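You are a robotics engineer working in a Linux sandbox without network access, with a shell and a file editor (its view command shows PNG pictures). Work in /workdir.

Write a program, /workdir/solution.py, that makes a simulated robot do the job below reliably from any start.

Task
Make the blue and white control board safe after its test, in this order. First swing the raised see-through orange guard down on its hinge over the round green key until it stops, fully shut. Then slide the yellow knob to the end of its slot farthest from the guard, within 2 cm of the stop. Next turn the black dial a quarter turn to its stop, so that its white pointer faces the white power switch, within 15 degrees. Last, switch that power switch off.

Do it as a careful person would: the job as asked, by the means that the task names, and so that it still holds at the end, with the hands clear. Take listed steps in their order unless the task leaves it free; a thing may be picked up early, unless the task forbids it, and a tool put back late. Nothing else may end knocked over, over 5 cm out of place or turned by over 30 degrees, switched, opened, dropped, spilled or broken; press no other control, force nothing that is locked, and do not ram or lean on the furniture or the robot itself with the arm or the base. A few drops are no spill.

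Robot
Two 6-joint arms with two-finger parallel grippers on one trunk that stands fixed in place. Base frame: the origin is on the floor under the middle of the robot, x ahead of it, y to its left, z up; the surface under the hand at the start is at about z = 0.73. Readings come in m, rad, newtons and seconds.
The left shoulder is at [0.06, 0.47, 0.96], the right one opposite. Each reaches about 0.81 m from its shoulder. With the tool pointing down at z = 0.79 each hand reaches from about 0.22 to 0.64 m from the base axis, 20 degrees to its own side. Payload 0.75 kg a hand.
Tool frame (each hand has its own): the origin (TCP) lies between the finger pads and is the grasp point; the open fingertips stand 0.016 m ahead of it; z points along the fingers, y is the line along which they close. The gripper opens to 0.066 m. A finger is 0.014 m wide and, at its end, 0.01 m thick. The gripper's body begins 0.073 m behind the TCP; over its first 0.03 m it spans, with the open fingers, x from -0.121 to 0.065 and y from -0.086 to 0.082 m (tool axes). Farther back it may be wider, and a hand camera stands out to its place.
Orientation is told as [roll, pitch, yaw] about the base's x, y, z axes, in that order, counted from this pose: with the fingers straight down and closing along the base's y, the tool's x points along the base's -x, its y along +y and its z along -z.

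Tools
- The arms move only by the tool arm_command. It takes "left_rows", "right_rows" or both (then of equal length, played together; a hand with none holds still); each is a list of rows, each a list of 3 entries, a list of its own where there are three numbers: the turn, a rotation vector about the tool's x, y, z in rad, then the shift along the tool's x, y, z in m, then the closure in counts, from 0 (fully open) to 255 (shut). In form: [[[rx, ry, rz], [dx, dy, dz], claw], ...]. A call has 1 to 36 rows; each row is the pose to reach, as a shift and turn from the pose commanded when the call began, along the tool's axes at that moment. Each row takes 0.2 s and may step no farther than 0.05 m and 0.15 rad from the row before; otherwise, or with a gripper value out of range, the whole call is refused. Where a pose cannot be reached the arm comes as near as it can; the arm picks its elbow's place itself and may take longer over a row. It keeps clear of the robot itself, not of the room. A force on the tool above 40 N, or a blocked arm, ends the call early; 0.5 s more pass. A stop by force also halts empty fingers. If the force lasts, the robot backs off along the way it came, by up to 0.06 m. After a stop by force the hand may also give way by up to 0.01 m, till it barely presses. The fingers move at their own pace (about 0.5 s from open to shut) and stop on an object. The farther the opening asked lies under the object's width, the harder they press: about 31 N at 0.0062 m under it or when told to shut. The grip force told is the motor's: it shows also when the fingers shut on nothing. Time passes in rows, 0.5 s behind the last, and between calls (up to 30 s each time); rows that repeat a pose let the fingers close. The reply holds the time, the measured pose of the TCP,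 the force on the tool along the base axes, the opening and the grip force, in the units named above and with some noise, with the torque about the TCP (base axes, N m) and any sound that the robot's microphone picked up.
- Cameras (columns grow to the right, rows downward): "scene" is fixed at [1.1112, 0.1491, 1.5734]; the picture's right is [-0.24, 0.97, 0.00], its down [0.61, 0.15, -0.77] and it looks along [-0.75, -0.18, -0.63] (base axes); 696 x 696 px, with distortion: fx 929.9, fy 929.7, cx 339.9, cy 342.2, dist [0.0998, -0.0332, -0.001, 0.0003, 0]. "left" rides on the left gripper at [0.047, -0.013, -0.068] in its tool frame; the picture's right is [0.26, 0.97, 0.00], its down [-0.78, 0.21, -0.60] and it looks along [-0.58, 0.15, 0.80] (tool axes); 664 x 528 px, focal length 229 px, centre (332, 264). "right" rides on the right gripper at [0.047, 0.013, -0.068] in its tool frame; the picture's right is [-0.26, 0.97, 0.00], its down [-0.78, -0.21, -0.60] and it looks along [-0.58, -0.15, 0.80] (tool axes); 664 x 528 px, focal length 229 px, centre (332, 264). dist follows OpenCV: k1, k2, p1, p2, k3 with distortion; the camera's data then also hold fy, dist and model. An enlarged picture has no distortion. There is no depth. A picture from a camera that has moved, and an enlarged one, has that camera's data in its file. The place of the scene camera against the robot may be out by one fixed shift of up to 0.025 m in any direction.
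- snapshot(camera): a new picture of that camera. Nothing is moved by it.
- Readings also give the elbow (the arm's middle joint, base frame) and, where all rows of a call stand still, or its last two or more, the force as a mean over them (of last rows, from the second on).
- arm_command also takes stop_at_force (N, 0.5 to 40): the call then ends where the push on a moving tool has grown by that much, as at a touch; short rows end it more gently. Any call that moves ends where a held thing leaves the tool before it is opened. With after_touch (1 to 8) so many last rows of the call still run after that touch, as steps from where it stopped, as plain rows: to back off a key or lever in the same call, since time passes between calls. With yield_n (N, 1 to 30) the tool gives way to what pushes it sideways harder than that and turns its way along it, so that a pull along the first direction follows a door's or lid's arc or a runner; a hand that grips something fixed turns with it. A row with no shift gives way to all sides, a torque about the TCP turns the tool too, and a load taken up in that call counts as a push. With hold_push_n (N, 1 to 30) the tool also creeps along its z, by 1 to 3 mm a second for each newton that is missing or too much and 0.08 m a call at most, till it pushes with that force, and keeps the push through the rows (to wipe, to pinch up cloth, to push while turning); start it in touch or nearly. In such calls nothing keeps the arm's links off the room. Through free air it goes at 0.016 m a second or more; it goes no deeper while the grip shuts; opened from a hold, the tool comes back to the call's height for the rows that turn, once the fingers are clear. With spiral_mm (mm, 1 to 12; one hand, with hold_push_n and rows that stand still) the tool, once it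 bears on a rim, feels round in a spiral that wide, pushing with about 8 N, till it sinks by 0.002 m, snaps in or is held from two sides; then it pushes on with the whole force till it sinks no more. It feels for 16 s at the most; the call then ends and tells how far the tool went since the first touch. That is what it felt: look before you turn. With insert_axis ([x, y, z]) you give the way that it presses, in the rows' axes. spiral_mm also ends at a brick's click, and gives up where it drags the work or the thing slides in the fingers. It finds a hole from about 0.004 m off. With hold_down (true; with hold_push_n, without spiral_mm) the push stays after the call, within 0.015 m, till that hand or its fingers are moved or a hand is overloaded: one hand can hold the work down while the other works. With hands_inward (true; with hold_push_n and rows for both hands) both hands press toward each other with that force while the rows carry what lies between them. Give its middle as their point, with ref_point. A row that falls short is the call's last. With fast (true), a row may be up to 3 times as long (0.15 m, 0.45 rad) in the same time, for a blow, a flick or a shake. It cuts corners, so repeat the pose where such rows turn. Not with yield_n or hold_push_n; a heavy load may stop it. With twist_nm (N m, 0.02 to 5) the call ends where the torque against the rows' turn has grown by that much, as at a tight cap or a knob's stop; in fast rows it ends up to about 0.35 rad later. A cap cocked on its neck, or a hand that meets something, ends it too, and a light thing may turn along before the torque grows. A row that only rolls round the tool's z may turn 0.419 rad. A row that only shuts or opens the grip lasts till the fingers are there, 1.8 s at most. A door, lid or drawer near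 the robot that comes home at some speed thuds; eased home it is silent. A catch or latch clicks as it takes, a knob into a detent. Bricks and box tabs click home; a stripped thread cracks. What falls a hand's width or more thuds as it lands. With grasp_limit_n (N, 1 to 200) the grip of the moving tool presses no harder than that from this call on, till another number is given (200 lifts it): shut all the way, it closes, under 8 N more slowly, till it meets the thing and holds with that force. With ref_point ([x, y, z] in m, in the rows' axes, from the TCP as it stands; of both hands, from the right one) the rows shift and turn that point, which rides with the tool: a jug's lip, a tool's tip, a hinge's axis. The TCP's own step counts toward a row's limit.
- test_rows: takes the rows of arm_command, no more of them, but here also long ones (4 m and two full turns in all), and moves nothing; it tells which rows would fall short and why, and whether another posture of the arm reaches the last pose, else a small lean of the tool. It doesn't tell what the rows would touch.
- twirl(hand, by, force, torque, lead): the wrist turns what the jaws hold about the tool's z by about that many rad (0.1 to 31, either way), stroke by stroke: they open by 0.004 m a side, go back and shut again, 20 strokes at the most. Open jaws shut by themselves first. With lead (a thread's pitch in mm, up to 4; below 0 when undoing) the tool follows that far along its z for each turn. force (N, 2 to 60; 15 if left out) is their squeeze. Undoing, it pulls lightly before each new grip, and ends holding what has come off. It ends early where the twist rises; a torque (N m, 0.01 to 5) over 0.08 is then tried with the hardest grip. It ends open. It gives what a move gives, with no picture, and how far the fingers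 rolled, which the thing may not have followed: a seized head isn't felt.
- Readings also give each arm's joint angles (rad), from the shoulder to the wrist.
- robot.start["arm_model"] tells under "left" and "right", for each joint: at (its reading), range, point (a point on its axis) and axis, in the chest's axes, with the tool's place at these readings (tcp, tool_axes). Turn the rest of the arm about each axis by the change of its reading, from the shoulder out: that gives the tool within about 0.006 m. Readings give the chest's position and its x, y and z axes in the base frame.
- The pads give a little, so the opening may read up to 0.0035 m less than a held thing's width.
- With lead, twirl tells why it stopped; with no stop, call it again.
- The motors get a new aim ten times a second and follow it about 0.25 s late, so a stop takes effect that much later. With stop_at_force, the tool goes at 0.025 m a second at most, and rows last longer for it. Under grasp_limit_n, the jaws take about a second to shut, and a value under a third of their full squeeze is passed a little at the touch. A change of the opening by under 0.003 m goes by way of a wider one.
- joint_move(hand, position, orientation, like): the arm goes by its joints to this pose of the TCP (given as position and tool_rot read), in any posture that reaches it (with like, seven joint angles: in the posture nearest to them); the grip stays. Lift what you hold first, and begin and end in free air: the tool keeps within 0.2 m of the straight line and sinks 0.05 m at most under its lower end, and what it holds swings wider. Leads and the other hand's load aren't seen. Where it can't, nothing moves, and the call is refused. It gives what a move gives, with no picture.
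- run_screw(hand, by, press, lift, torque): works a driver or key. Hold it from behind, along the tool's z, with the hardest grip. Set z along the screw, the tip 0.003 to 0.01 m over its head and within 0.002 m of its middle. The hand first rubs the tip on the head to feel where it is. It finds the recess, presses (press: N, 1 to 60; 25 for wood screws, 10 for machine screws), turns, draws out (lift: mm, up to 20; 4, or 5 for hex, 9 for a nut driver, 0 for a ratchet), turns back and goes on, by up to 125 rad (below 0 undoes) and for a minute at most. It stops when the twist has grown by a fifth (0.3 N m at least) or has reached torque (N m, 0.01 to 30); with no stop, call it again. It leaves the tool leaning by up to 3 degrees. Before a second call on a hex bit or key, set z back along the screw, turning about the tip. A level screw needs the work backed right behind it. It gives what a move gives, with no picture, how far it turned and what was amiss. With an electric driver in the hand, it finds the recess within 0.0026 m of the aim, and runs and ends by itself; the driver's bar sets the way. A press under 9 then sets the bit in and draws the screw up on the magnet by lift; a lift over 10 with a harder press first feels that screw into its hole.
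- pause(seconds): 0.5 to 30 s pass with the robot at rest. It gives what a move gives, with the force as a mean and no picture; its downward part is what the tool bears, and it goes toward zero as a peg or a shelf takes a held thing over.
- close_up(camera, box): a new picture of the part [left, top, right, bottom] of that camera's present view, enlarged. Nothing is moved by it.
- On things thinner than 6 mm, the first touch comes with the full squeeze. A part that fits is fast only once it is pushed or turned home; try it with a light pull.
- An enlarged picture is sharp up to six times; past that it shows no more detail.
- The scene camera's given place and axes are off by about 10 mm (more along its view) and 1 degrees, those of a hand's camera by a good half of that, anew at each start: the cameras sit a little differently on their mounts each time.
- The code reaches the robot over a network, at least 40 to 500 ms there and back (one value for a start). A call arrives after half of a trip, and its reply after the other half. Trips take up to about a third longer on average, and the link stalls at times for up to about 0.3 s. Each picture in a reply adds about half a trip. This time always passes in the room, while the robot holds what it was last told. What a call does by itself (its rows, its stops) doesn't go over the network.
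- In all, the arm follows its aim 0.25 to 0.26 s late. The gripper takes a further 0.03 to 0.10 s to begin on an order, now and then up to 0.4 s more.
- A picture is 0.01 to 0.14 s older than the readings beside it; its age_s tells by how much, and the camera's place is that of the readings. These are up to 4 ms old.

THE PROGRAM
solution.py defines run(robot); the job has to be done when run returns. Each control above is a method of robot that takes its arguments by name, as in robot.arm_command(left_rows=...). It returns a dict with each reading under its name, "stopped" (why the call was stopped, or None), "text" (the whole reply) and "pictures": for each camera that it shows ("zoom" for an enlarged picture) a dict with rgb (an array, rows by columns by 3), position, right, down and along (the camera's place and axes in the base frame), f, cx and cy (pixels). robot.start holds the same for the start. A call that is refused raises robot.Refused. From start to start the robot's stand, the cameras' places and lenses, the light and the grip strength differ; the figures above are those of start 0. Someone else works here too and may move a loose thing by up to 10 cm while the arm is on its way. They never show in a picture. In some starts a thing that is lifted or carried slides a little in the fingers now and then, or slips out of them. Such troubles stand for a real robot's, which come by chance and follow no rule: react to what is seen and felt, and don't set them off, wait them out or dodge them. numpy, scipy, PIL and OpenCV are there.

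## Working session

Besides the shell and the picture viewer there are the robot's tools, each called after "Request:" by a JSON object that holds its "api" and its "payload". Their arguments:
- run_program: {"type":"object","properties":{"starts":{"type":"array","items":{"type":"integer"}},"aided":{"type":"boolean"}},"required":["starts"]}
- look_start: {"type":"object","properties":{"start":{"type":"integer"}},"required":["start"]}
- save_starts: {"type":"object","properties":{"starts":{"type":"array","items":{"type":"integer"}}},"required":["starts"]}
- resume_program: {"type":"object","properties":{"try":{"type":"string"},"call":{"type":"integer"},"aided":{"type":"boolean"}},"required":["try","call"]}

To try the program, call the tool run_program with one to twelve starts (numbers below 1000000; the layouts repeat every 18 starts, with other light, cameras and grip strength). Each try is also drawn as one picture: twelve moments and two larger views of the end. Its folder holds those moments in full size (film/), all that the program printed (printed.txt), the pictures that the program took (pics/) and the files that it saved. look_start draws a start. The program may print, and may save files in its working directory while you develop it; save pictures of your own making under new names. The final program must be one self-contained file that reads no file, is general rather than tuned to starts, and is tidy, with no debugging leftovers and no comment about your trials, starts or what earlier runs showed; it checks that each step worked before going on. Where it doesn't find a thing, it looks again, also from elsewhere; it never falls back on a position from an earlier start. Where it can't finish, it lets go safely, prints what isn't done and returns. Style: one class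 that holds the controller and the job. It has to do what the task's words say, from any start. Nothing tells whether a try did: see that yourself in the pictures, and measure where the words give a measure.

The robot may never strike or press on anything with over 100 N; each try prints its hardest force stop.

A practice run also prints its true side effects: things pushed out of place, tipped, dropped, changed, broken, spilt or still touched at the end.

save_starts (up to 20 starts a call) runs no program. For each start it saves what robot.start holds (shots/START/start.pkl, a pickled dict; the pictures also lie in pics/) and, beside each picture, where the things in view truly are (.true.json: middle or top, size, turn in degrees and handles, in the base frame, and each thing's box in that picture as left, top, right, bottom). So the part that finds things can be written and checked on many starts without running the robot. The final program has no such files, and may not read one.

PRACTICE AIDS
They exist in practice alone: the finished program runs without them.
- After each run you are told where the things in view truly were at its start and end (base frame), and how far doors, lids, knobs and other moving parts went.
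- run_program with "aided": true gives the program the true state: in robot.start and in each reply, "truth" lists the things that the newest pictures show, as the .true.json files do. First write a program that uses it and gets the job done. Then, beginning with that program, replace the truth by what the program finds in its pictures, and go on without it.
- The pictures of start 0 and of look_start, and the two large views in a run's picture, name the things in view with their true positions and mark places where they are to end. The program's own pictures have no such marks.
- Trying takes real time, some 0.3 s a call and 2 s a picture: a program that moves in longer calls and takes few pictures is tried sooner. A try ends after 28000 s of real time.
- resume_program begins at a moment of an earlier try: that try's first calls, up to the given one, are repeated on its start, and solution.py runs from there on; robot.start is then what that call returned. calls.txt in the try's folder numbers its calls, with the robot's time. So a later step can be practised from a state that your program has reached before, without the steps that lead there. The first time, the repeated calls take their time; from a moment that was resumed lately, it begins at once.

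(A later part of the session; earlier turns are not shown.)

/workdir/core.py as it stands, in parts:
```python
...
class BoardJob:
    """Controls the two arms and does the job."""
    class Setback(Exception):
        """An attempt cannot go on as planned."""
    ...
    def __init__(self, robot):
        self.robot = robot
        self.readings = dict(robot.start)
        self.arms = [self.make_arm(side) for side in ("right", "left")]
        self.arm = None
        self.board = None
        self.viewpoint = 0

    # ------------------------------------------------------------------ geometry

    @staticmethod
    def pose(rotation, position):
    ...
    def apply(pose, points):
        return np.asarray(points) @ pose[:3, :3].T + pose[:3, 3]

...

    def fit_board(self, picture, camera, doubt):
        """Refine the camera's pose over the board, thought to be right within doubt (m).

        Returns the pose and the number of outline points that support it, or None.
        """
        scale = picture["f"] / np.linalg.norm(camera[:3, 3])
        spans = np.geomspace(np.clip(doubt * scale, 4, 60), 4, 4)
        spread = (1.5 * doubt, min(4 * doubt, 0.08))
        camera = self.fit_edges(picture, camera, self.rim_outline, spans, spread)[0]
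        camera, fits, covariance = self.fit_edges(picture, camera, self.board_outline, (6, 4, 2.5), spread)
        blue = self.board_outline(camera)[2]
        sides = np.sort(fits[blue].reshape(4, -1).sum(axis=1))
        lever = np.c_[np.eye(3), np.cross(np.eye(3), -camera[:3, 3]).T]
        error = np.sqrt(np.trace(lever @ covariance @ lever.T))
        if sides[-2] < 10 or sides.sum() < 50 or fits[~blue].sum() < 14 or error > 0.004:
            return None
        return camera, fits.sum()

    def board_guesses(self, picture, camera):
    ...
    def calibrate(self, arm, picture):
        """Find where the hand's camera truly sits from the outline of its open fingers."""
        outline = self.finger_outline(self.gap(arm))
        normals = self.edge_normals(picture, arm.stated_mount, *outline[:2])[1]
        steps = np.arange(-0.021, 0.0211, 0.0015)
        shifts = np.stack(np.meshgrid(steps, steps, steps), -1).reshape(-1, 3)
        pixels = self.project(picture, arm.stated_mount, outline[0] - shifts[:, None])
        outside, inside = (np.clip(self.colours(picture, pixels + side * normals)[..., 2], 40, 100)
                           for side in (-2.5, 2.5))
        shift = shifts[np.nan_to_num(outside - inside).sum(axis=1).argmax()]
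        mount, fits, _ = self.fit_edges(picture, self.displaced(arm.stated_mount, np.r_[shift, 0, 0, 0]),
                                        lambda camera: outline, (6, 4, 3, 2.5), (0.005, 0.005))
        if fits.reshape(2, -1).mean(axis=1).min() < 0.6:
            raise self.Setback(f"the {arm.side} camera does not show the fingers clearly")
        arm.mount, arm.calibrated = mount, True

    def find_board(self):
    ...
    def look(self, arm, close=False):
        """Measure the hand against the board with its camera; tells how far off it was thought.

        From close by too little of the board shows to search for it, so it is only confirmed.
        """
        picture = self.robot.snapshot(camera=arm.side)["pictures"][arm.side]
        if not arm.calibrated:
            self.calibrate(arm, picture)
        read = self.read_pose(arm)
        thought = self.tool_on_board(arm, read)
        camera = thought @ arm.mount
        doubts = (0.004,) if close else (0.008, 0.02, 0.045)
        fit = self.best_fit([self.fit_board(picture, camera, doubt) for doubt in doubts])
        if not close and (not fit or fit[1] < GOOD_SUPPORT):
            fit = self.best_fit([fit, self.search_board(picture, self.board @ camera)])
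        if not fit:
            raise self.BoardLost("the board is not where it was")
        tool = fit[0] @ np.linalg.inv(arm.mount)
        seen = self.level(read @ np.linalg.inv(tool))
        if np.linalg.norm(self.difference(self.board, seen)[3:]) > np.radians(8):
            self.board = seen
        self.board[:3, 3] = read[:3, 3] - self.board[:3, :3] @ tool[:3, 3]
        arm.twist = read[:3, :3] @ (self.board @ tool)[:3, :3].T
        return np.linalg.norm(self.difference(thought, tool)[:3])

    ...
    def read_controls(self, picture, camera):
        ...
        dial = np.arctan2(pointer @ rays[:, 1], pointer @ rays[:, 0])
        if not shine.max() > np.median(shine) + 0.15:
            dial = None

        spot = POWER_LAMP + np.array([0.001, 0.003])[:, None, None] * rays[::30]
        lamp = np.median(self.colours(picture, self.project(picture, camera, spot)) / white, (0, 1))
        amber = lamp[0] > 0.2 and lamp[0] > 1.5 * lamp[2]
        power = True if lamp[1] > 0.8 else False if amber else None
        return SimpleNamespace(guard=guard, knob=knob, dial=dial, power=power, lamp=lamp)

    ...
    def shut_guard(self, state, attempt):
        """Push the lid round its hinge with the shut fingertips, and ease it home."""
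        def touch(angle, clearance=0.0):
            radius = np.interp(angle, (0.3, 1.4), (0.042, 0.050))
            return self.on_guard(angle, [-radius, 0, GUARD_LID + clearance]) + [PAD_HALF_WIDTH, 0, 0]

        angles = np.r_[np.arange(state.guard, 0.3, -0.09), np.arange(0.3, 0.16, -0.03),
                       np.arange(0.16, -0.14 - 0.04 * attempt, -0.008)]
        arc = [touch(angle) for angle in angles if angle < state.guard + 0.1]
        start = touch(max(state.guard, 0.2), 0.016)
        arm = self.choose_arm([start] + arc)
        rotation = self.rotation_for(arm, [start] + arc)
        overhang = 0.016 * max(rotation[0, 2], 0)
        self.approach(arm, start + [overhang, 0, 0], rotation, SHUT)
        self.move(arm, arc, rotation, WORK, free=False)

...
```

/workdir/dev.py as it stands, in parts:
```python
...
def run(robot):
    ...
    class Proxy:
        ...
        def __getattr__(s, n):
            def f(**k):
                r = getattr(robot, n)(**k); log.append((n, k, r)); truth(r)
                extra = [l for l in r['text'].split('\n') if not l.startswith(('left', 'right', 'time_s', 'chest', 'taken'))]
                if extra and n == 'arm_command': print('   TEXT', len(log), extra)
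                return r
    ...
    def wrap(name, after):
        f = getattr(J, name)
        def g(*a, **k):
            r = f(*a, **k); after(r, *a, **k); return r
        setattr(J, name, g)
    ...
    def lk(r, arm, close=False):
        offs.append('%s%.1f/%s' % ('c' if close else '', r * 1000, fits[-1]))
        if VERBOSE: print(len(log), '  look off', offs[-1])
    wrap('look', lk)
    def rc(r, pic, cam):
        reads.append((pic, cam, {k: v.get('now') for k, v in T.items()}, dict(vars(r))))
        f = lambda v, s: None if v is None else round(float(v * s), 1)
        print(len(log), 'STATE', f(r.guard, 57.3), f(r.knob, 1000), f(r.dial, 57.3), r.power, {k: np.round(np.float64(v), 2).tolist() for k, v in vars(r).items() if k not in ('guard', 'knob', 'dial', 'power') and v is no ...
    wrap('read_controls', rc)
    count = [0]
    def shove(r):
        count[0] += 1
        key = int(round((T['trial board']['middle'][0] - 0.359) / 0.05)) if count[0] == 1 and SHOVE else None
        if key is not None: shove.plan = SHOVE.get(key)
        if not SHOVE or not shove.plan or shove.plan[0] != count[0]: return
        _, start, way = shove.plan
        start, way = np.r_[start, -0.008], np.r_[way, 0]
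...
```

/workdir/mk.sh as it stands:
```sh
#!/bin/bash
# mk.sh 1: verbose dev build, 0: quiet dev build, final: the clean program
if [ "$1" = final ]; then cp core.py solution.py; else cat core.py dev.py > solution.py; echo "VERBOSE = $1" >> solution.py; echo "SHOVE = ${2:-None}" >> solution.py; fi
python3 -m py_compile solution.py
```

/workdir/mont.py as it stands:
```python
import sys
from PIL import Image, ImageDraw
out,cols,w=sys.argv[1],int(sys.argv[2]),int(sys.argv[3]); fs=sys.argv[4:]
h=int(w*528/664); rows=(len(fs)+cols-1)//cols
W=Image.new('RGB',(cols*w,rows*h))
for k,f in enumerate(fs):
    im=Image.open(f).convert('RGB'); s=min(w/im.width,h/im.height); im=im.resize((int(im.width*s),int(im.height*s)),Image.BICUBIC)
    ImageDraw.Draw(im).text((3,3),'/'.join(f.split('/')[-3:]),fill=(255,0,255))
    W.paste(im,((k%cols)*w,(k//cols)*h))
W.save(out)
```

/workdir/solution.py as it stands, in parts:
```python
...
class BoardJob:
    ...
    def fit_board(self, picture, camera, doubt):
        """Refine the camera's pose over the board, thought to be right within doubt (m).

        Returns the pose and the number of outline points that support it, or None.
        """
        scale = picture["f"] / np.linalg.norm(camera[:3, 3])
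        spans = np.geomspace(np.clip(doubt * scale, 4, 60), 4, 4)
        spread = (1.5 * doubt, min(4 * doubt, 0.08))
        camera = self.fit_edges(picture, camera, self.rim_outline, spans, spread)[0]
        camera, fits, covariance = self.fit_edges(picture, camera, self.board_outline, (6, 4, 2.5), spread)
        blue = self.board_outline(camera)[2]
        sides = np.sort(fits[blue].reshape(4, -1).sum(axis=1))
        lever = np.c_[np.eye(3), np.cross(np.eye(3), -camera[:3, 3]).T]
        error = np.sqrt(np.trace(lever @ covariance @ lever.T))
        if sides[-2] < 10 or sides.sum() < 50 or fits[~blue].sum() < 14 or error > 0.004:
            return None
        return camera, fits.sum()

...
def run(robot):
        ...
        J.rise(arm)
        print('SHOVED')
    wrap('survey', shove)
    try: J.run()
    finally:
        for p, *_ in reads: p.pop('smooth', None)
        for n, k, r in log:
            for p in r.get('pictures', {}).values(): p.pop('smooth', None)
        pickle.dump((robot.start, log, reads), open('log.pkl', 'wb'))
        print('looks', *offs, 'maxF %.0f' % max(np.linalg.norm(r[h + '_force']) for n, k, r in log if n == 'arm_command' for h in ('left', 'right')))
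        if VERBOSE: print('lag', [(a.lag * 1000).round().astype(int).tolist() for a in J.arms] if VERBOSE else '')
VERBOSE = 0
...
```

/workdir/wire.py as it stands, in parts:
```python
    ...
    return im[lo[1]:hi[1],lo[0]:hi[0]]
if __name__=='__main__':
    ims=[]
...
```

Request:
{"api": "run_program", "payload": {"starts": [0,1,2], "aided": true}}

```text
start 0: the program crashed; ended at 9 s after 7 calls; force stops 0; side effects: none; picture: runs/013_start0/film.png
truly, at the start (base frame, m): test key guard middle [0.469, -0.131, 0.8], turned to 105.0 degrees (shut 0.0, open 105.0); trial board slider middle [0.42, -0.056, 0.779], slid to 0.07 (shut 0.0, open 0.07); trial board dial middle [0.489, -0.063, 0.78], turned to 90.0 degrees (shut 0.0, open 180.0); trial board power switch middle [0.495, 0.004, 0.774], turned to 9.0 degrees (shut -9.0, open 9.0); trial board middle [0.459, -0.071, 0.753], turned -90.0 degrees; test key middle [0.428, -0.131, 0.775], slid to -0.0 (shut 0.0, open 0.003)
truly, at the end (base frame, m): test key guard middle [0.469, -0.131, 0.8], turned to 105.0 degrees (shut 0.0, open 105.0); trial board slider middle [0.42, -0.056, 0.779], slid to 0.07 (shut 0.0, open 0.07); trial board dial middle [0.489, -0.063, 0.78], turned to 90.0 degrees (shut 0.0, open 180.0); trial board power switch middle [0.495, 0.004, 0.774], turned to 9.0 degrees (shut -9.0, open 9.0); test key middle [0.428, -0.131, 0.775], slid to -0.0 (shut 0.0, open 0.003); trial board middle [0.459, -0.071, 0.753], turned -90.0 degrees
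truly, parts that move: test key guard turns from 0 (shut) to 105 (open) degrees: 105 at the start, 105 to 105 on the way, 105 at the end; trial board slider slides from 0 (shut) to 70 (open) mm: 70 at the start, 70 to 70 on the way, 70 at the end; trial board dial turns from 0 (shut) to 180 (open) degrees: 90 at the start, 90 to 90 on the way, 90 at the end; trial board power switch turns from -9 (shut) to 9 (open) degrees: 9 at the start, 9 to 9 on the way, 9 at the end; test key slides from 0 (shut) to 3 (open) mm: -0 at the start, -0 to -0 on the way, -0 at the end
7 STATE 104.0 15.0 0.0 True {'lamp': [1.65, 1.57, 1.03]} true [105.0, 0.07, 90.0, 9.0]
looks 35.9/222 0.8/235 maxF 24
Traceback (most recent call last):
  File "solution.py", line 793, in run
    try: J.run()
         ~~~~~^^
  File "solution.py", line 718, in run
    left = self.work(steps)
  File "solution.py", line 691, in work
    state = self.survey()
  File "solution.py", line 758, in g
    r = f(*a, **k); after(r, *a, **k); return r
                    ~~~~~^^^^^^^^^^^^
  File "solution.py", line 777, in shove
    key = int(round((T['trial board']['middle'][0] - 0.359) / 0.05)) if count[0] == 1 and SHOVE else None
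                     ~~~~~~~~~~~~~~~~^^^^^^^^^^
KeyError: 'middle'

start 1: the program crashed; ended at 8 s after 7 calls; force stops 0; side effects: none; picture: runs/013_start1/film.png
truly, at the start (base frame, m): test key guard middle [0.369, -0.081, 0.8], turned to 105.0 degrees (shut 0.0, open 105.0); trial board slider middle [0.32, -0.006, 0.779], slid to 0.07 (shut 0.0, open 0.07); trial board dial middle [0.389, -0.013, 0.78], turned to 90.0 degrees (shut 0.0, open 180.0); trial board power switch middle [0.395, 0.054, 0.774], turned to 9.0 degrees (shut -9.0, open 9.0); test key middle [0.328, -0.081, 0.775], slid to -0.0 (shut 0.0, open 0.003); trial board middle [0.359, -0.021, 0.753], turned -90.0 degrees
truly, at the end (base frame, m): test key guard middle [0.369, -0.081, 0.8], turned to 105.0 degrees (shut 0.0, open 105.0); trial board slider middle [0.32, -0.006, 0.779], slid to 0.07 (shut 0.0, open 0.07); trial board dial middle [0.389, -0.013, 0.78], turned to 90.0 degrees (shut 0.0, open 180.0); trial board power switch middle [0.395, 0.054, 0.774], turned to 9.0 degrees (shut -9.0, open 9.0); test key middle [0.328, -0.081, 0.775], slid to -0.0 (shut 0.0, open 0.003); trial board middle [0.359, -0.021, 0.753], turned -90.0 degrees
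truly, parts that move: test key guard turns from 0 (shut) to 105 (open) degrees: 105 at the start, 105 to 105 on the way, 105 at the end; trial board slider slides from 0 (shut) to 70 (open) mm: 70 at the start, 70 to 70 on the way, 70 at the end; trial board dial turns from 0 (shut) to 180 (open) degrees: 90 at the start, 90 to 90 on the way, 90 at the end; trial board power switch turns from -9 (shut) to 9 (open) degrees: 9 at the start, 9 to 9 on the way, 9 at the end; test key slides from 0 (shut) to 3 (open) mm: -0 at the start, -0 to -0 on the way, -0 at the end
7 STATE 103.0 15.0 -0.7 True {'lamp': [1.85, 1.64, 0.96]} true [105.0, 0.07, 90.0, 9.0]
looks 29.1/224 1.4/231 maxF 25
Traceback (most recent call last):
  File "solution.py", line 793, in run
    try: J.run()
         ~~~~~^^
  File "solution.py", line 718, in run
    left = self.work(steps)
  File "solution.py", line 691, in work
    state = self.survey()
  File "solution.py", line 758, in g
    r = f(*a, **k); after(r, *a, **k); return r
                    ~~~~~^^^^^^^^^^^^
  File "solution.py", line 777, in shove
    key = int(round((T['trial board']['middle'][0] - 0.359) / 0.05)) if count[0] == 1 and SHOVE else None
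                     ~~~~~~~~~~~~~~~~^^^^^^^^^^
KeyError: 'middle'

start 2: the program crashed; ended at 9 s after 7 calls; force stops 0; side effects: none; picture: runs/013_start2/film.png
truly, at the start (base frame, m): test key guard middle [0.419, -0.081, 0.8], turned to 105.0 degrees (shut 0.0, open 105.0); trial board slider middle [0.37, -0.006, 0.779], slid to 0.07 (shut 0.0, open 0.07); trial board dial middle [0.439, -0.013, 0.78], turned to 90.0 degrees (shut 0.0, open 180.0); trial board power switch middle [0.445, 0.054, 0.774], turned to 9.0 degrees (shut -9.0, open 9.0); test key middle [0.378, -0.081, 0.775], slid to -0.0 (shut 0.0, open 0.003); trial board middle [0.409, -0.021, 0.753], turned -90.0 degrees
truly, at the end (base frame, m): test key guard middle [0.419, -0.081, 0.8], turned to 105.0 degrees (shut 0.0, open 105.0); trial board slider middle [0.37, -0.006, 0.779], slid to 0.07 (shut 0.0, open 0.07); trial board dial middle [0.439, -0.013, 0.78], turned to 90.0 degrees (shut 0.0, open 180.0); trial board power switch middle [0.445, 0.054, 0.774], turned to 9.0 degrees (shut -9.0, open 9.0); test key middle [0.378, -0.081, 0.775], slid to -0.0 (shut 0.0, open 0.003); trial board middle [0.409, -0.021, 0.753], turned -90.0 degrees
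truly, parts that move: test key guard turns from 0 (shut) to 105 (open) degrees: 105 at the start, 105 to 105 on the way, 105 at the end; trial board slider slides from 0 (shut) to 70 (open) mm: 70 at the start, 70 to 70 on the way, 70 at the end; trial board dial turns from 0 (shut) to 180 (open) degrees: 90 at the start, 90 to 90 on the way, 90 at the end; trial board power switch turns from -9 (shut) to 9 (open) degrees: 9 at the start, 9 to 9 on the way, 9 at the end; test key slides from 0 (shut) to 3 (open) mm: -0 at the start, -0 to -0 on the way, -0 at the end
7 STATE 103.0 15.0 0.1 True {'lamp': [1.82, 1.64, 0.98]} true [105.0, 0.07, 90.0, 9.0]
looks 43.7/222 1.6/231 maxF 28
Traceback (most recent call last):
  File "solution.py", line 793, in run
    try: J.run()
         ~~~~~^^
  File "solution.py", line 718, in run
    left = self.work(steps)
  File "solution.py", line 691, in work
    state = self.survey()
  File "solution.py", line 758, in g
    r = f(*a, **k); after(r, *a, **k); return r
                    ~~~~~^^^^^^^^^^^^
  File "solution.py", line 777, in shove
    key = int(round((T['trial board']['middle'][0] - 0.359) / 0.05)) if count[0] == 1 and SHOVE else None
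                     ~~~~~~~~~~~~~~~~^^^^^^^^^^
KeyError: 'middle'
```

```bash
cd /workdir && sed -i "s/T\['trial board'\]\['middle'\]\[0\]/J.board[0, 3]/" dev.py && ./mk.sh 0 "{2: (1, (-0.097, 0.01), (0.115, 0.0)), 0: (1, (0.097, 0.03), (-0.115, 0.0)), 1: (2, (0.02, -0.128), (0.0, 0.115))}"; grep -n "0.359" solution.py
```

```text
777:        key = int(round((J.board[0, 3] - 0.359) / 0.05)) if count[0] == 1 and SHOVE else None
```

Request:
{"api": "run_program", "payload": {"starts": [0,1,2], "aided": true}}

```text
start 0: the program ran to its end; ended at 145 s after 93 calls; force stops 0; side effects: trial board was pushed out of place; picture: runs/014_start0/film.png
truly, at the start (base frame, m): test key guard middle [0.469, -0.131, 0.8], turned to 105.0 degrees (shut 0.0, open 105.0); trial board slider middle [0.42, -0.056, 0.779], slid to 0.07 (shut 0.0, open 0.07); trial board dial middle [0.489, -0.063, 0.78], turned to 90.0 degrees (shut 0.0, open 180.0); trial board power switch middle [0.495, 0.004, 0.774], turned to 9.0 degrees (shut -9.0, open 9.0); trial board middle [0.459, -0.071, 0.753], turned -90.0 degrees; test key middle [0.428, -0.131, 0.775], slid to -0.0 (shut 0.0, open 0.003)
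truly, at the end (base frame, m): test key guard middle [0.519, -0.133, 0.784], turned to -0.0 degrees (shut 0.0, open 105.0); trial board slider middle [0.524, 0.012, 0.779], slid to 0.0006 (shut 0.0, open 0.07); trial board dial middle [0.586, -0.07, 0.78], turned to 0.0 degrees (shut 0.0, open 180.0); trial board power switch middle [0.598, -0.004, 0.774], turned to -9.0 degrees (shut -9.0, open 9.0); test key middle [0.52, -0.133, 0.775], slid to -0.0 (shut 0.0, open 0.003)
truly, parts that move: test key guard turns from 0 (shut) to 105 (open) degrees: 105 at the start, -0 to 105 on the way, -0 at the end; trial board slider slides from 0 (shut) to 70 (open) mm: 70 at the start, 0.6 to 70 on the way, 0.6 at the end; trial board dial turns from 0 (shut) to 180 (open) degrees: 90 at the start, -0 to 90 on the way, 0 at the end; trial board power switch turns from -9 (shut) to 9 (open) degrees: 9 at the start, -9 to 9 on the way, -9 at the end; test key slides from 0 (shut) to 3 (open) mm: -0 at the start, -0 to -0 on the way, -0 at the end
7 STATE 103.0 15.0 0.0 True {'lamp': [1.65, 1.57, 1.03]} true [105.0, 0.07, 90.0, 9.0]
SHOVED
Starting over from a new look: a pose is out of the right arm's reach
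17 STATE 103.0 15.0 0.5 True {'lamp': [1.64, 1.54, 1.01]} true [105.0, 0.07, 90.0, 9.0]
   TEXT 28 ['heard: thud']
33 STATE 0.0 15.0 0.5 True {'lamp': [1.54, 1.47, 0.97]} true [-0.0, 0.07, 90.0, 9.0]
46 STATE -1.0 86.0 0.1 True {'lamp': [1.57, 1.48, 0.97]} true [-0.0, 0.0006, 90.0, 9.0]
Starting over from a new look: the board is not where it was
60 STATE -1.0 85.0 2.2 True {'lamp': [1.51, 1.42, 0.94]} true [-0.0, 0.0006, 90.0, 9.0]
   TEXT 69 ['heard: click']
74 STATE -1.0 85.0 88.2 True {'lamp': [1.42, 1.37, 0.94]} true [-0.0, 0.0006, -0.0, 9.0]
Starting over from a new look: the left camera does not show the fingers clearly
80 STATE -1.0 85.0 86.1 True {'lamp': [1.54, 1.44, 0.95]} true [-0.0, 0.0006, -0.0, 9.0]
   TEXT 88 ['heard: click']
92 STATE -1.0 85.0 86.2 False {'lamp': [0.57, 0.38, 0.12]} true [-0.0, 0.0006, 0.0, -9.0]
Done: guard shut, knob at its far stop, dial at its stop, power off.
looks 36.1/220 0.6/235 91.9/177 4.2/216 10.2/117 1.6/120 c1.0/107 10.9/213 5.5/175 c0.8/142 5.4/215 5.7/147 0.4/145 33.7/199 2.2/223 10.2/140 0.4/154 c0.9/68 10.6/230 8.6/238 2.5/127 c2.0/109 4.8/233 maxF 34

start 1: the program ran to its end; ended at 114 s after 69 calls; force stops 0; side effects: trial board was pushed out of place; picture: runs/014_start1/film.png
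truly, at the start (base frame, m): test key guard middle [0.369, -0.081, 0.8], turned to 105.0 degrees (shut 0.0, open 105.0); trial board slider middle [0.32, -0.006, 0.779], slid to 0.07 (shut 0.0, open 0.07); trial board dial middle [0.389, -0.013, 0.78], turned to 90.0 degrees (shut 0.0, open 180.0); trial board power switch middle [0.395, 0.054, 0.774], turned to 9.0 degrees (shut -9.0, open 9.0); test key middle [0.328, -0.081, 0.775], slid to -0.0 (shut 0.0, open 0.003); trial board middle [0.359, -0.021, 0.753], turned -90.0 degrees
truly, at the end (base frame, m): test key guard middle [0.251, -0.101, 0.784], turned to -0.0 degrees (shut 0.0, open 105.0); trial board slider middle [0.211, 0.038, 0.779], slid to 0.0 (shut 0.0, open 0.07); trial board dial middle [0.296, -0.021, 0.78], turned to 0.0 degrees (shut 0.0, open 180.0); trial board power switch middle [0.287, 0.046, 0.774], turned to -9.0 degrees (shut -9.0, open 9.0); test key middle [0.252, -0.101, 0.775], slid to -0.0 (shut 0.0, open 0.003); trial board middle [0.269, -0.036, 0.753], turned -77.0 degrees
truly, parts that move: test key guard turns from 0 (shut) to 105 (open) degrees: 105 at the start, -0 to 105 on the way, -0 at the end; trial board slider slides from 0 (shut) to 70 (open) mm: 70 at the start, -0 to 70 on the way, 0 at the end; trial board dial turns from 0 (shut) to 180 (open) degrees: 90 at the start, -0 to 90 on the way, 0 at the end; trial board power switch turns from -9 (shut) to 9 (open) degrees: 9 at the start, -9 to 9 on the way, -9 at the end; test key slides from 0 (shut) to 3 (open) mm: -0 at the start, -0 to -0 on the way, -0 at the end
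7 STATE 103.0 15.0 -0.6 True {'lamp': [1.85, 1.63, 0.95]} true [105.0, 0.07, 90.0, 9.0]
SHOVED
Starting over from a new look: the board is not where it was
20 STATE 104.0 15.0 -1.9 True {'lamp': [1.94, 1.67, 0.97]} true [105.0, 0.07, 90.0, 9.0]
   TEXT 28 ['heard: thud']
32 STATE -1.0 15.0 -1.8 True {'lamp': [1.89, 1.65, 0.96]} true [-0.0, 0.07, 90.0, 9.0]
44 STATE 0.0 86.0 -2.0 True {'lamp': [1.91, 1.67, 0.97]} true [-0.0, -0.0, 90.0, 9.0]
   TEXT 51 ['heard: click']
56 STATE -1.0 86.0 88.1 True {'lamp': [1.87, 1.66, 0.97]} true [-0.0, 0.0, 0.0, 9.0]
   TEXT 64 ['heard: click']
68 STATE 0.0 86.0 88.1 False {'lamp': [0.71, 0.5, 0.28]} true [-0.0, 0.0, 0.0, -9.0]
Done: guard shut, knob at its far stop, dial at its stop, power off.
looks 29.2/222 1.4/233 28.7/234 1.2/233 2.3/133 c0.5/97 2.4/238 0.9/211 c1.0/182 1.9/235 1.9/184 c0.9/123 1.9/240 5.3/157 c1.2/77 3.0/233 maxF 27

start 2: the program ran to its end; ended at 153 s after 81 calls; force stops 0; side effects: trial board was pushed out of place; picture: runs/014_start2/film.png
truly, at the start (base frame, m): test key guard middle [0.419, -0.081, 0.8], turned to 105.0 degrees (shut 0.0, open 105.0); trial board slider middle [0.37, -0.006, 0.779], slid to 0.07 (shut 0.0, open 0.07); trial board dial middle [0.439, -0.013, 0.78], turned to 90.0 degrees (shut 0.0, open 180.0); trial board power switch middle [0.445, 0.054, 0.774], turned to 9.0 degrees (shut -9.0, open 9.0); test key middle [0.378, -0.081, 0.775], slid to -0.0 (shut 0.0, open 0.003); trial board middle [0.409, -0.021, 0.753], turned -90.0 degrees
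truly, at the end (base frame, m): test key guard middle [0.378, 0.008, 0.784], turned to -0.0 degrees (shut 0.0, open 105.0); trial board slider middle [0.356, 0.151, 0.779], slid to 0.0 (shut 0.0, open 0.07); trial board dial middle [0.433, 0.082, 0.78], turned to 0.0 degrees (shut 0.0, open 180.0); trial board power switch middle [0.432, 0.149, 0.774], turned to -9.0 degrees (shut -9.0, open 9.0); trial board middle [0.404, 0.071, 0.753], turned -84.0 degrees; test key middle [0.379, 0.008, 0.775], slid to -0.0 (shut 0.0, open 0.003)
truly, parts that move: test key guard turns from 0 (shut) to 105 (open) degrees: 105 at the start, -0 to 105 on the way, -0 at the end; trial board slider slides from 0 (shut) to 70 (open) mm: 70 at the start, -0 to 70 on the way, 0 at the end; trial board dial turns from 0 (shut) to 180 (open) degrees: 90 at the start, -0 to 90 on the way, 0 at the end; trial board power switch turns from -9 (shut) to 9 (open) degrees: 9 at the start, -9 to 9 on the way, -9 at the end; test key slides from 0 (shut) to 3 (open) mm: -0 at the start, -0 to -0 on the way, -0 at the end
7 STATE 103.0 15.0 0.2 True {'lamp': [1.82, 1.64, 0.98]} true [105.0, 0.07, 90.0, 9.0]
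19 STATE 0.0 15.0 0.5 True {'lamp': [1.82, 1.59, 0.95]} true [-0.0, 0.07, 90.0, 9.0]
SHOVED
Starting over from a new look: a pose is out of the right arm's reach
42 STATE -1.0 15.0 0.7 True {'lamp': [1.67, 1.51, 0.9]} true [-0.0, 0.07, 90.0, 9.0]
58 STATE 2.0 85.0 -0.7 True {'lamp': [1.8, 1.63, 0.96]} true [-0.0, 0.0, 90.0, 9.0]
   TEXT 65 ['heard: click']
70 STATE 2.0 87.0 88.6 True {'lamp': [1.71, 1.55, 0.96]} true [-0.0, 0.0, -0.0, 9.0]
   TEXT 76 ['heard: click']
80 STATE 1.0 85.0 88.4 False {'lamp': [0.61, 0.43, 0.22]} true [-0.0, 0.0, 0.0, -9.0]
Done: guard shut, knob at its far stop, dial at its stop, power off.
looks 44.0/223 2.3/232 2.1/141 c0.5/98 3.1/228 86.2/186 5.2/205 0.2/207 c0.6/179 2.3/234 11.7/209 1.3/205 c1.0/181 2.7/237 2.4/201 c1.7/160 4.1/243 4.9/176 c0.6/100 4.6/240 maxF 32
```

```bash
cd /workdir && python3 - <<'EOF'
import pickle, numpy as np
from PIL import Image
st, log, reads = pickle.load(open('runs/014_start0/log.pkl','rb'))
ims=[]
for i,(n,k,r) in enumerate(log,1):
    if n=='snapshot' and i in range(46,80):
        for c,p in r['pictures'].items():
            print(i,c); Image.fromarray(p['rgb']).save(f'/tmp/p{i}.png')
EOF
```

```text
48 right
50 right
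52 right
54 scene
57 right
59 right
62 right
64 right
66 right
73 right
77 left
79 left
```

```bash
cd /workdir && python3 mont.py m.png 2 600 /tmp/p50.png /tmp/p52.png /tmp/p66.png /tmp/p77.png
```

```text
(no output)
```

View /workdir/m.png

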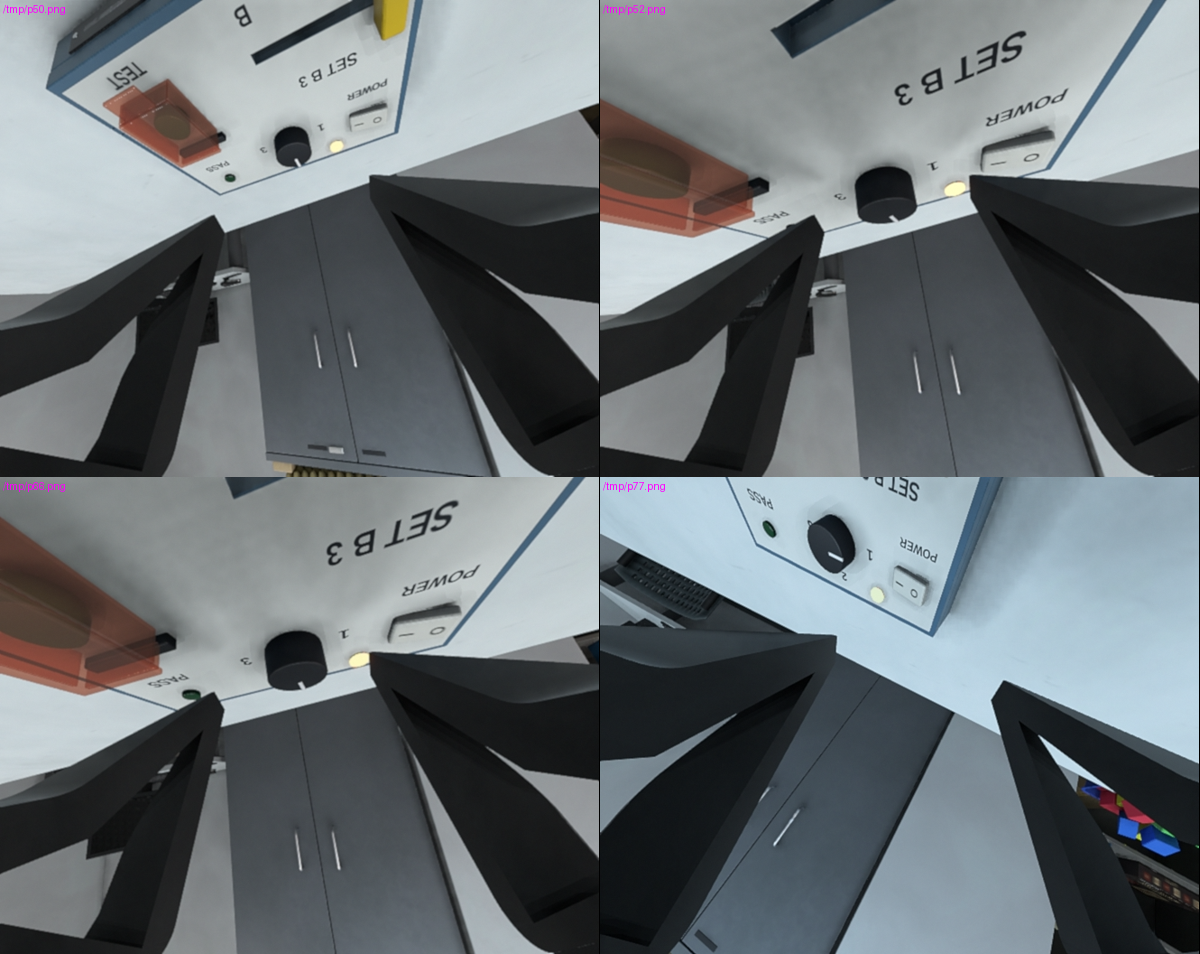

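```bash
cd /workdir && cat > replay.py <<'EOF'
import pickle, sys, numpy as np, importlib.util
def load(path):
    spec = importlib.util.spec_from_file_location('m', path); m = importlib.util.module_from_spec(spec); spec.loader.exec_module(m); return m
class End(BaseException): pass
class Fake:
    class Refused(Exception): pass
    def __init__(s, run):
        s.start, s.log, _ = pickle.load(open(f'runs/{run}/log.pkl', 'rb')); s.i = 0
    def __getattr__(s, n):
        def f(**k):
            if s.i >= len(s.log) or s.log[s.i][0] != n: raise End(s.i)
            s.i += 1
            return s.log[s.i - 1][2]
        return f
if __name__ == '__main__':
    run = sys.argv[1]
    src = open(f'runs/{run}/solution.py').read().replace("        if sides[-2] < 10", "        if doubt == 0.004: print('   fit', sides, fits[~blue].sum(), 'err %.1f' % (1000*error))\n        if sides[-2] < 10").replace("pickle.dump(", "(lambda *a: 0)(").replace("open('log.pkl', 'wb')", "0")
    open('/tmp/rs.py', 'w').write(src)
    m = load('/tmp/rs.py')
    try: m.run(Fake(run))
    except End as e: print('diverged', e)
EOF
python3 replay.py 014_start0 | cut -c1-100; for s in 3 4 6; do python3 replay.py 012_start$s | grep fit | tr '\n' ' '; echo; done
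```

```text
   fit [40 42 44 45] 41 err 0.1
7 STATE 103.0 15.0 0.0 True {'lamp': [1.65, 1.57, 1.03]} true [105.0, 0.07, 90.0, 9.0]
SHOVED
Starting over from a new look: a pose is out of the right arm's reach
   fit [40 45 45 45] 39 err 0.1
17 STATE 103.0 15.0 0.5 True {'lamp': [1.64, 1.54, 1.01]} true [105.0, 0.07, 90.0, 9.0]
   fit [ 0 10 33 45] 19 err 0.1
   TEXT 28 ['heard: thud']
   fit [40 45 45 45] 38 err 0.1
33 STATE 0.0 15.0 0.5 True {'lamp': [1.54, 1.47, 0.97]} true [-0.0, 0.07, 90.0, 9.0]
   fit [ 4 17 31 45] 45 err 0.1
   fit [42 44 45 45] 37 err 0.1
46 STATE -1.0 86.0 0.1 True {'lamp': [1.57, 1.48, 0.97]} true [-0.0, 0.0006, 90.0, 9.0]
   fit [ 0  0  4 26] 31 err 0.3
Starting over from a new look: the board is not where it was
   fit [37 38 45 45] 31 err 0.1
60 STATE -1.0 85.0 2.2 True {'lamp': [1.51, 1.42, 0.94]} true [-0.0, 0.0006, 90.0, 9.0]
   fit [ 0  5 19 27] 17 err 0.2
   TEXT 69 ['heard: click']
   fit [40 45 45 45] 38 err 0.1
74 STATE -1.0 85.0 88.2 True {'lamp': [1.42, 1.37, 0.94]} true [-0.0, 0.0006, -0.0, 9.0]
Starting over from a new look: the left camera does not show the fingers clearly
   fit [41 45 45 45] 46 err 0.1
80 STATE -1.0 85.0 86.1 True {'lamp': [1.54, 1.44, 0.95]} true [-0.0, 0.0006, -0.0, 9.0]
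   fit [ 0  8 29 45] 27 err 0.1
   TEXT 88 ['heard: click']
   fit [39 45 45 45] 48 err 0.1
92 STATE -1.0 85.0 86.2 False {'lamp': [0.57, 0.38, 0.12]} true [-0.0, 0.0006, 0.0, -9.0]
Done: guard shut, knob at its far stop, dial at its stop, power off.
looks 36.1/220 0.6/235 91.9/177 4.2/216 10.2/117 1.6/120 c1.0/107 10.9/213 5.5/175 c0.8/142 5.4/215 
   fit [37 39 45 45] 46 err 0.1    fit [ 0  5 32 38] 22 err 0.1    fit [37 40 45 45] 47 err 0.1    fit [19 21 36 45] 48 err 0.1    fit [38 41 45 45] 48 err 0.1    fit [ 0 25 29 33] 25 err 0.1    fit [42 45 45 45] 47 err 0.1    fit [ 0 13 35 39] 29 err 0.2    fit [42 45 45 45] 53 err 0.1 
   fit [37 41 43 45] 43 err 0.1    fit [ 0 10 35 40] 19 err 0.1    fit [37 40 42 45] 40 err 0.1    fit [16 18 38 45] 51 err 0.1    fit [39 43 45 45] 48 err 0.1    fit [ 0 27 27 42] 28 err 0.1    fit [38 40 43 45] 40 err 0.1    fit [ 0  0 19 37] 21 err 0.1    fit [38 42 45 45] 49 err 0.1 
   fit [38 43 45 45] 49 err 0.1    fit [ 0 10 39 41] 19 err 0.1    fit [40 44 44 45] 48 err 0.1    fit [17 26 33 45] 59 err 0.1    fit [40 42 44 45] 48 err 0.1    fit [ 0 27 30 40] 39 err 0.1    fit [44 45 45 45] 48 err 0.1    fit [ 0 17 37 41] 30 err 0.2    fit [45 45 45 45] 47 err 0.1 
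```

```bash
cd /workdir && cat > t_cal.py <<'EOF'
import glob, pickle, numpy as np, core, sys
from types import SimpleNamespace
np.set_printoptions(precision=1, suppress=True, linewidth=200)
for run in sorted(glob.glob('runs/01[24]_*')):
    st, log, _ = pickle.load(open(run + '/log.pkl', 'rb'))
    J = core.BoardJob(SimpleNamespace(start=st))
    for arm in J.arms:
        out = []
        pics = [st['pictures'][arm.side]] + [r['pictures'][arm.side] for n, k, r in log if n == 'snapshot' and k['camera'] == arm.side and r[arm.side + '_finger_gap'] > 0.06][:4]
        ref = None
        for p in pics:
            try:
                J.calibrate(arm, p)
                tipc = J.apply(np.linalg.inv(arm.mount), core.TIP)
                if ref is None: ref = tipc
                out.append(str((tipc - ref) * 1000))
            except J.Setback: out.append('fail')
        print(run[5:], arm.side[0], *out)
EOF
python3 t_cal.py
```

```text
Traceback (most recent call last):
  File "/workdir/t_cal.py", line 9, in <module>
    pics = [st['pictures'][arm.side]] + [r['pictures'][arm.side] for n, k, r in log if n == 'snapshot' and k['camera'] == arm.side and r[arm.side + '_finger_gap'] > 0.06][:4]
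                                                                                                                                       ~^^^^^^^^^^^^^^^^^^^^^^^^^^
KeyError: 'right_finger_gap'
```

```bash
cd /workdir && sed -i "s/ and r\[arm.side + '_finger_gap'\] > 0.06//" t_cal.py && python3 t_cal.py
```

```text
012_start2 r [0. 0. 0.] [ 0.1  0.  -0.1] [ 0.1 -0.1  0. ] [ 0.   0.  -0.2] [ 0.   0.  -0.1]
012_start2 l [0. 0. 0.] [-0. -0.  0.] [ 0. -0.  0.] [-0. -0. -0.] [ 0.  -0.   0.1]
012_start3 r [0. 0. 0.] [ 0. -0.  0.] [-0. -0. -0.] [ 0. -0.  0.] [-0.  -0.1  0. ]
012_start3 l [0. 0. 0.] [-0.   0.  -0.1] [-0.   0.  -0.1] fail
012_start4 r [0. 0. 0.] [-0.  -0.1  0.1] [-0. -0.  0.] [-0. -0.  0.] [-0.  -0.1  0.1]
012_start4 l [0. 0. 0.] [ 0.  -0.1  0.1] fail [ 0.  -0.1  0.2] [ 0.  -0.1  0.1]
012_start5 r [0. 0. 0.] [ 0. -0. -0.] [-0.   0.1 -0.2] [ 0.  -0.  -0.1] [-0. -0.  0.]
012_start5 l [0. 0. 0.] [ 0. -0.  0.] fail [ 0. -0.  0.] [-0. -0.  0.]
012_start6 r [0. 0. 0.] [ 0.  -0.   0.1] [ 0. -0.  0.] [-0.  -0.   0.1] [ 0.  -0.   0.2]
012_start6 l [0. 0. 0.] [ 0.  -0.1  0.1] [ 0.  -0.1  0.1] [ 0.  -0.1  0.5]
012_start7 r [0. 0. 0.] [-0. -0.  0.] [ 0.  -0.1  0.2] [-0.  -0.   0.1] [-0.  -0.1  0.1]
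012_start7 l [0. 0. 0.] [ 0. -0.  0.] [-0. -0.  0.] fail [ 0. -0. -0.]
014_start0 r [0. 0. 0.] [ 0.  -0.1  0.1] [-0. -0.  0.] [-0.  -0.1  0.1] [-0.  -0.1  0.2]
014_start0 l [0. 0. 0.] fail [ 0.  -0.1  0.1] fail [-0.  -0.   0.1]
014_start1 r [0. 0. 0.] [-0. -0.  0.] [ 0. -0.  0.] [ 0. -0.  0.] [0. 0. 0.]
014_start1 l [0. 0. 0.] [-0.  0.  0.] [ 0.  -0.   0.1] [-0.  0.  0.]
014_start2 r [0. 0. 0.] [ 0.1 -0.  -0.1] [ 0.1 -0.  -0. ] [ 0.   0.  -0.2] [ 0.   0.  -0.1]
014_start2 l [0. 0. 0.] [-0. -0.  0.] [-0. -0.  0.] fail [ 0.  -0.1  0.3]
```

```bash
cd /workdir && python3 - <<'EOF'
s = open('core.py').read()
def rep(a, b):
    global s
    assert s.count(a) == 1, a
    s = s.replace(a, b)
rep('''        self.viewpoint = 0

''', '''        self.viewpoint = 0
        for arm in self.arms:
            self.calibrate(arm, robot.start["pictures"][arm.side])

''')
rep('''        if fits.reshape(2, -1).mean(axis=1).min() < 0.6:
            raise self.Setback(f"the {arm.side} camera does not show the fingers clearly")
        arm.mount, arm.calibrated = mount, True
''', '''        if fits.reshape(2, -1).mean(axis=1).min() >= 0.6:
            arm.mount, arm.calibrated = mount, True
''')
rep('''            self.calibrate(arm, picture)
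        read =''', '''            self.calibrate(arm, picture)
        if not arm.calibrated:
            raise self.Setback(f"the {arm.side} camera does not show the fingers clearly")
        read =''')
rep('''    def fit_board(self, picture, camera, doubt):
        """Refine the camera's pose over the board, thought to be right within doubt (m).

        Returns the pose and the number of outline points that support it, or None.
        """''', '''    def fit_board(self, picture, camera, doubt, partly=False):
        """Refine the camera's pose over the board, thought to be right within doubt (m).

        Returns the pose and the number of outline points that support it, or None if they
        are too few; fewer will do where the board is known to show only partly.
        """''')
rep('''        if sides[-2] < 10 or sides.sum() < 50 or fits[~blue].sum() < 14 or error > 0.004:
            return None
        return camera, fits.sum()
''', '''        needed = (0, 20, 10) if partly else (10, 50, 14)
        if np.less((sides[-2], sides.sum(), fits[~blue].sum()), needed).any() or error > 0.004:
            return None
        return camera, fits.sum()
''')
rep("self.fit_board(picture, camera, doubt) for doubt in doubts", "self.fit_board(picture, camera, doubt, close) for doubt in doubts")
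rep(", power=power, lamp=lamp)", ", power=power)")
rep("-0.14 - 0.04 * attempt, -0.008)", "-0.14 - 0.04 * attempt, -0.005)")
open('core.py', 'w').write(s)
d = open('dev.py').read()
a = d.index("        print(len(log), 'STATE'"); b = d.index("    wrap('read_controls'")
d = d[:a] + "        print('S', f(r.guard, 57.3), f(r.knob, 1000), f(r.dial, 57.3), r.power, end='\\n' if VERBOSE else ' | ')\n" + d[b:]
d = d.replace("print('   TEXT', len(log), extra)", "print(len(log), *extra, end='\\n' if VERBOSE else ' | ')")
open('dev.py', 'w').write(d)
EOF
./mk.sh 0
```

```text
(no output)
```

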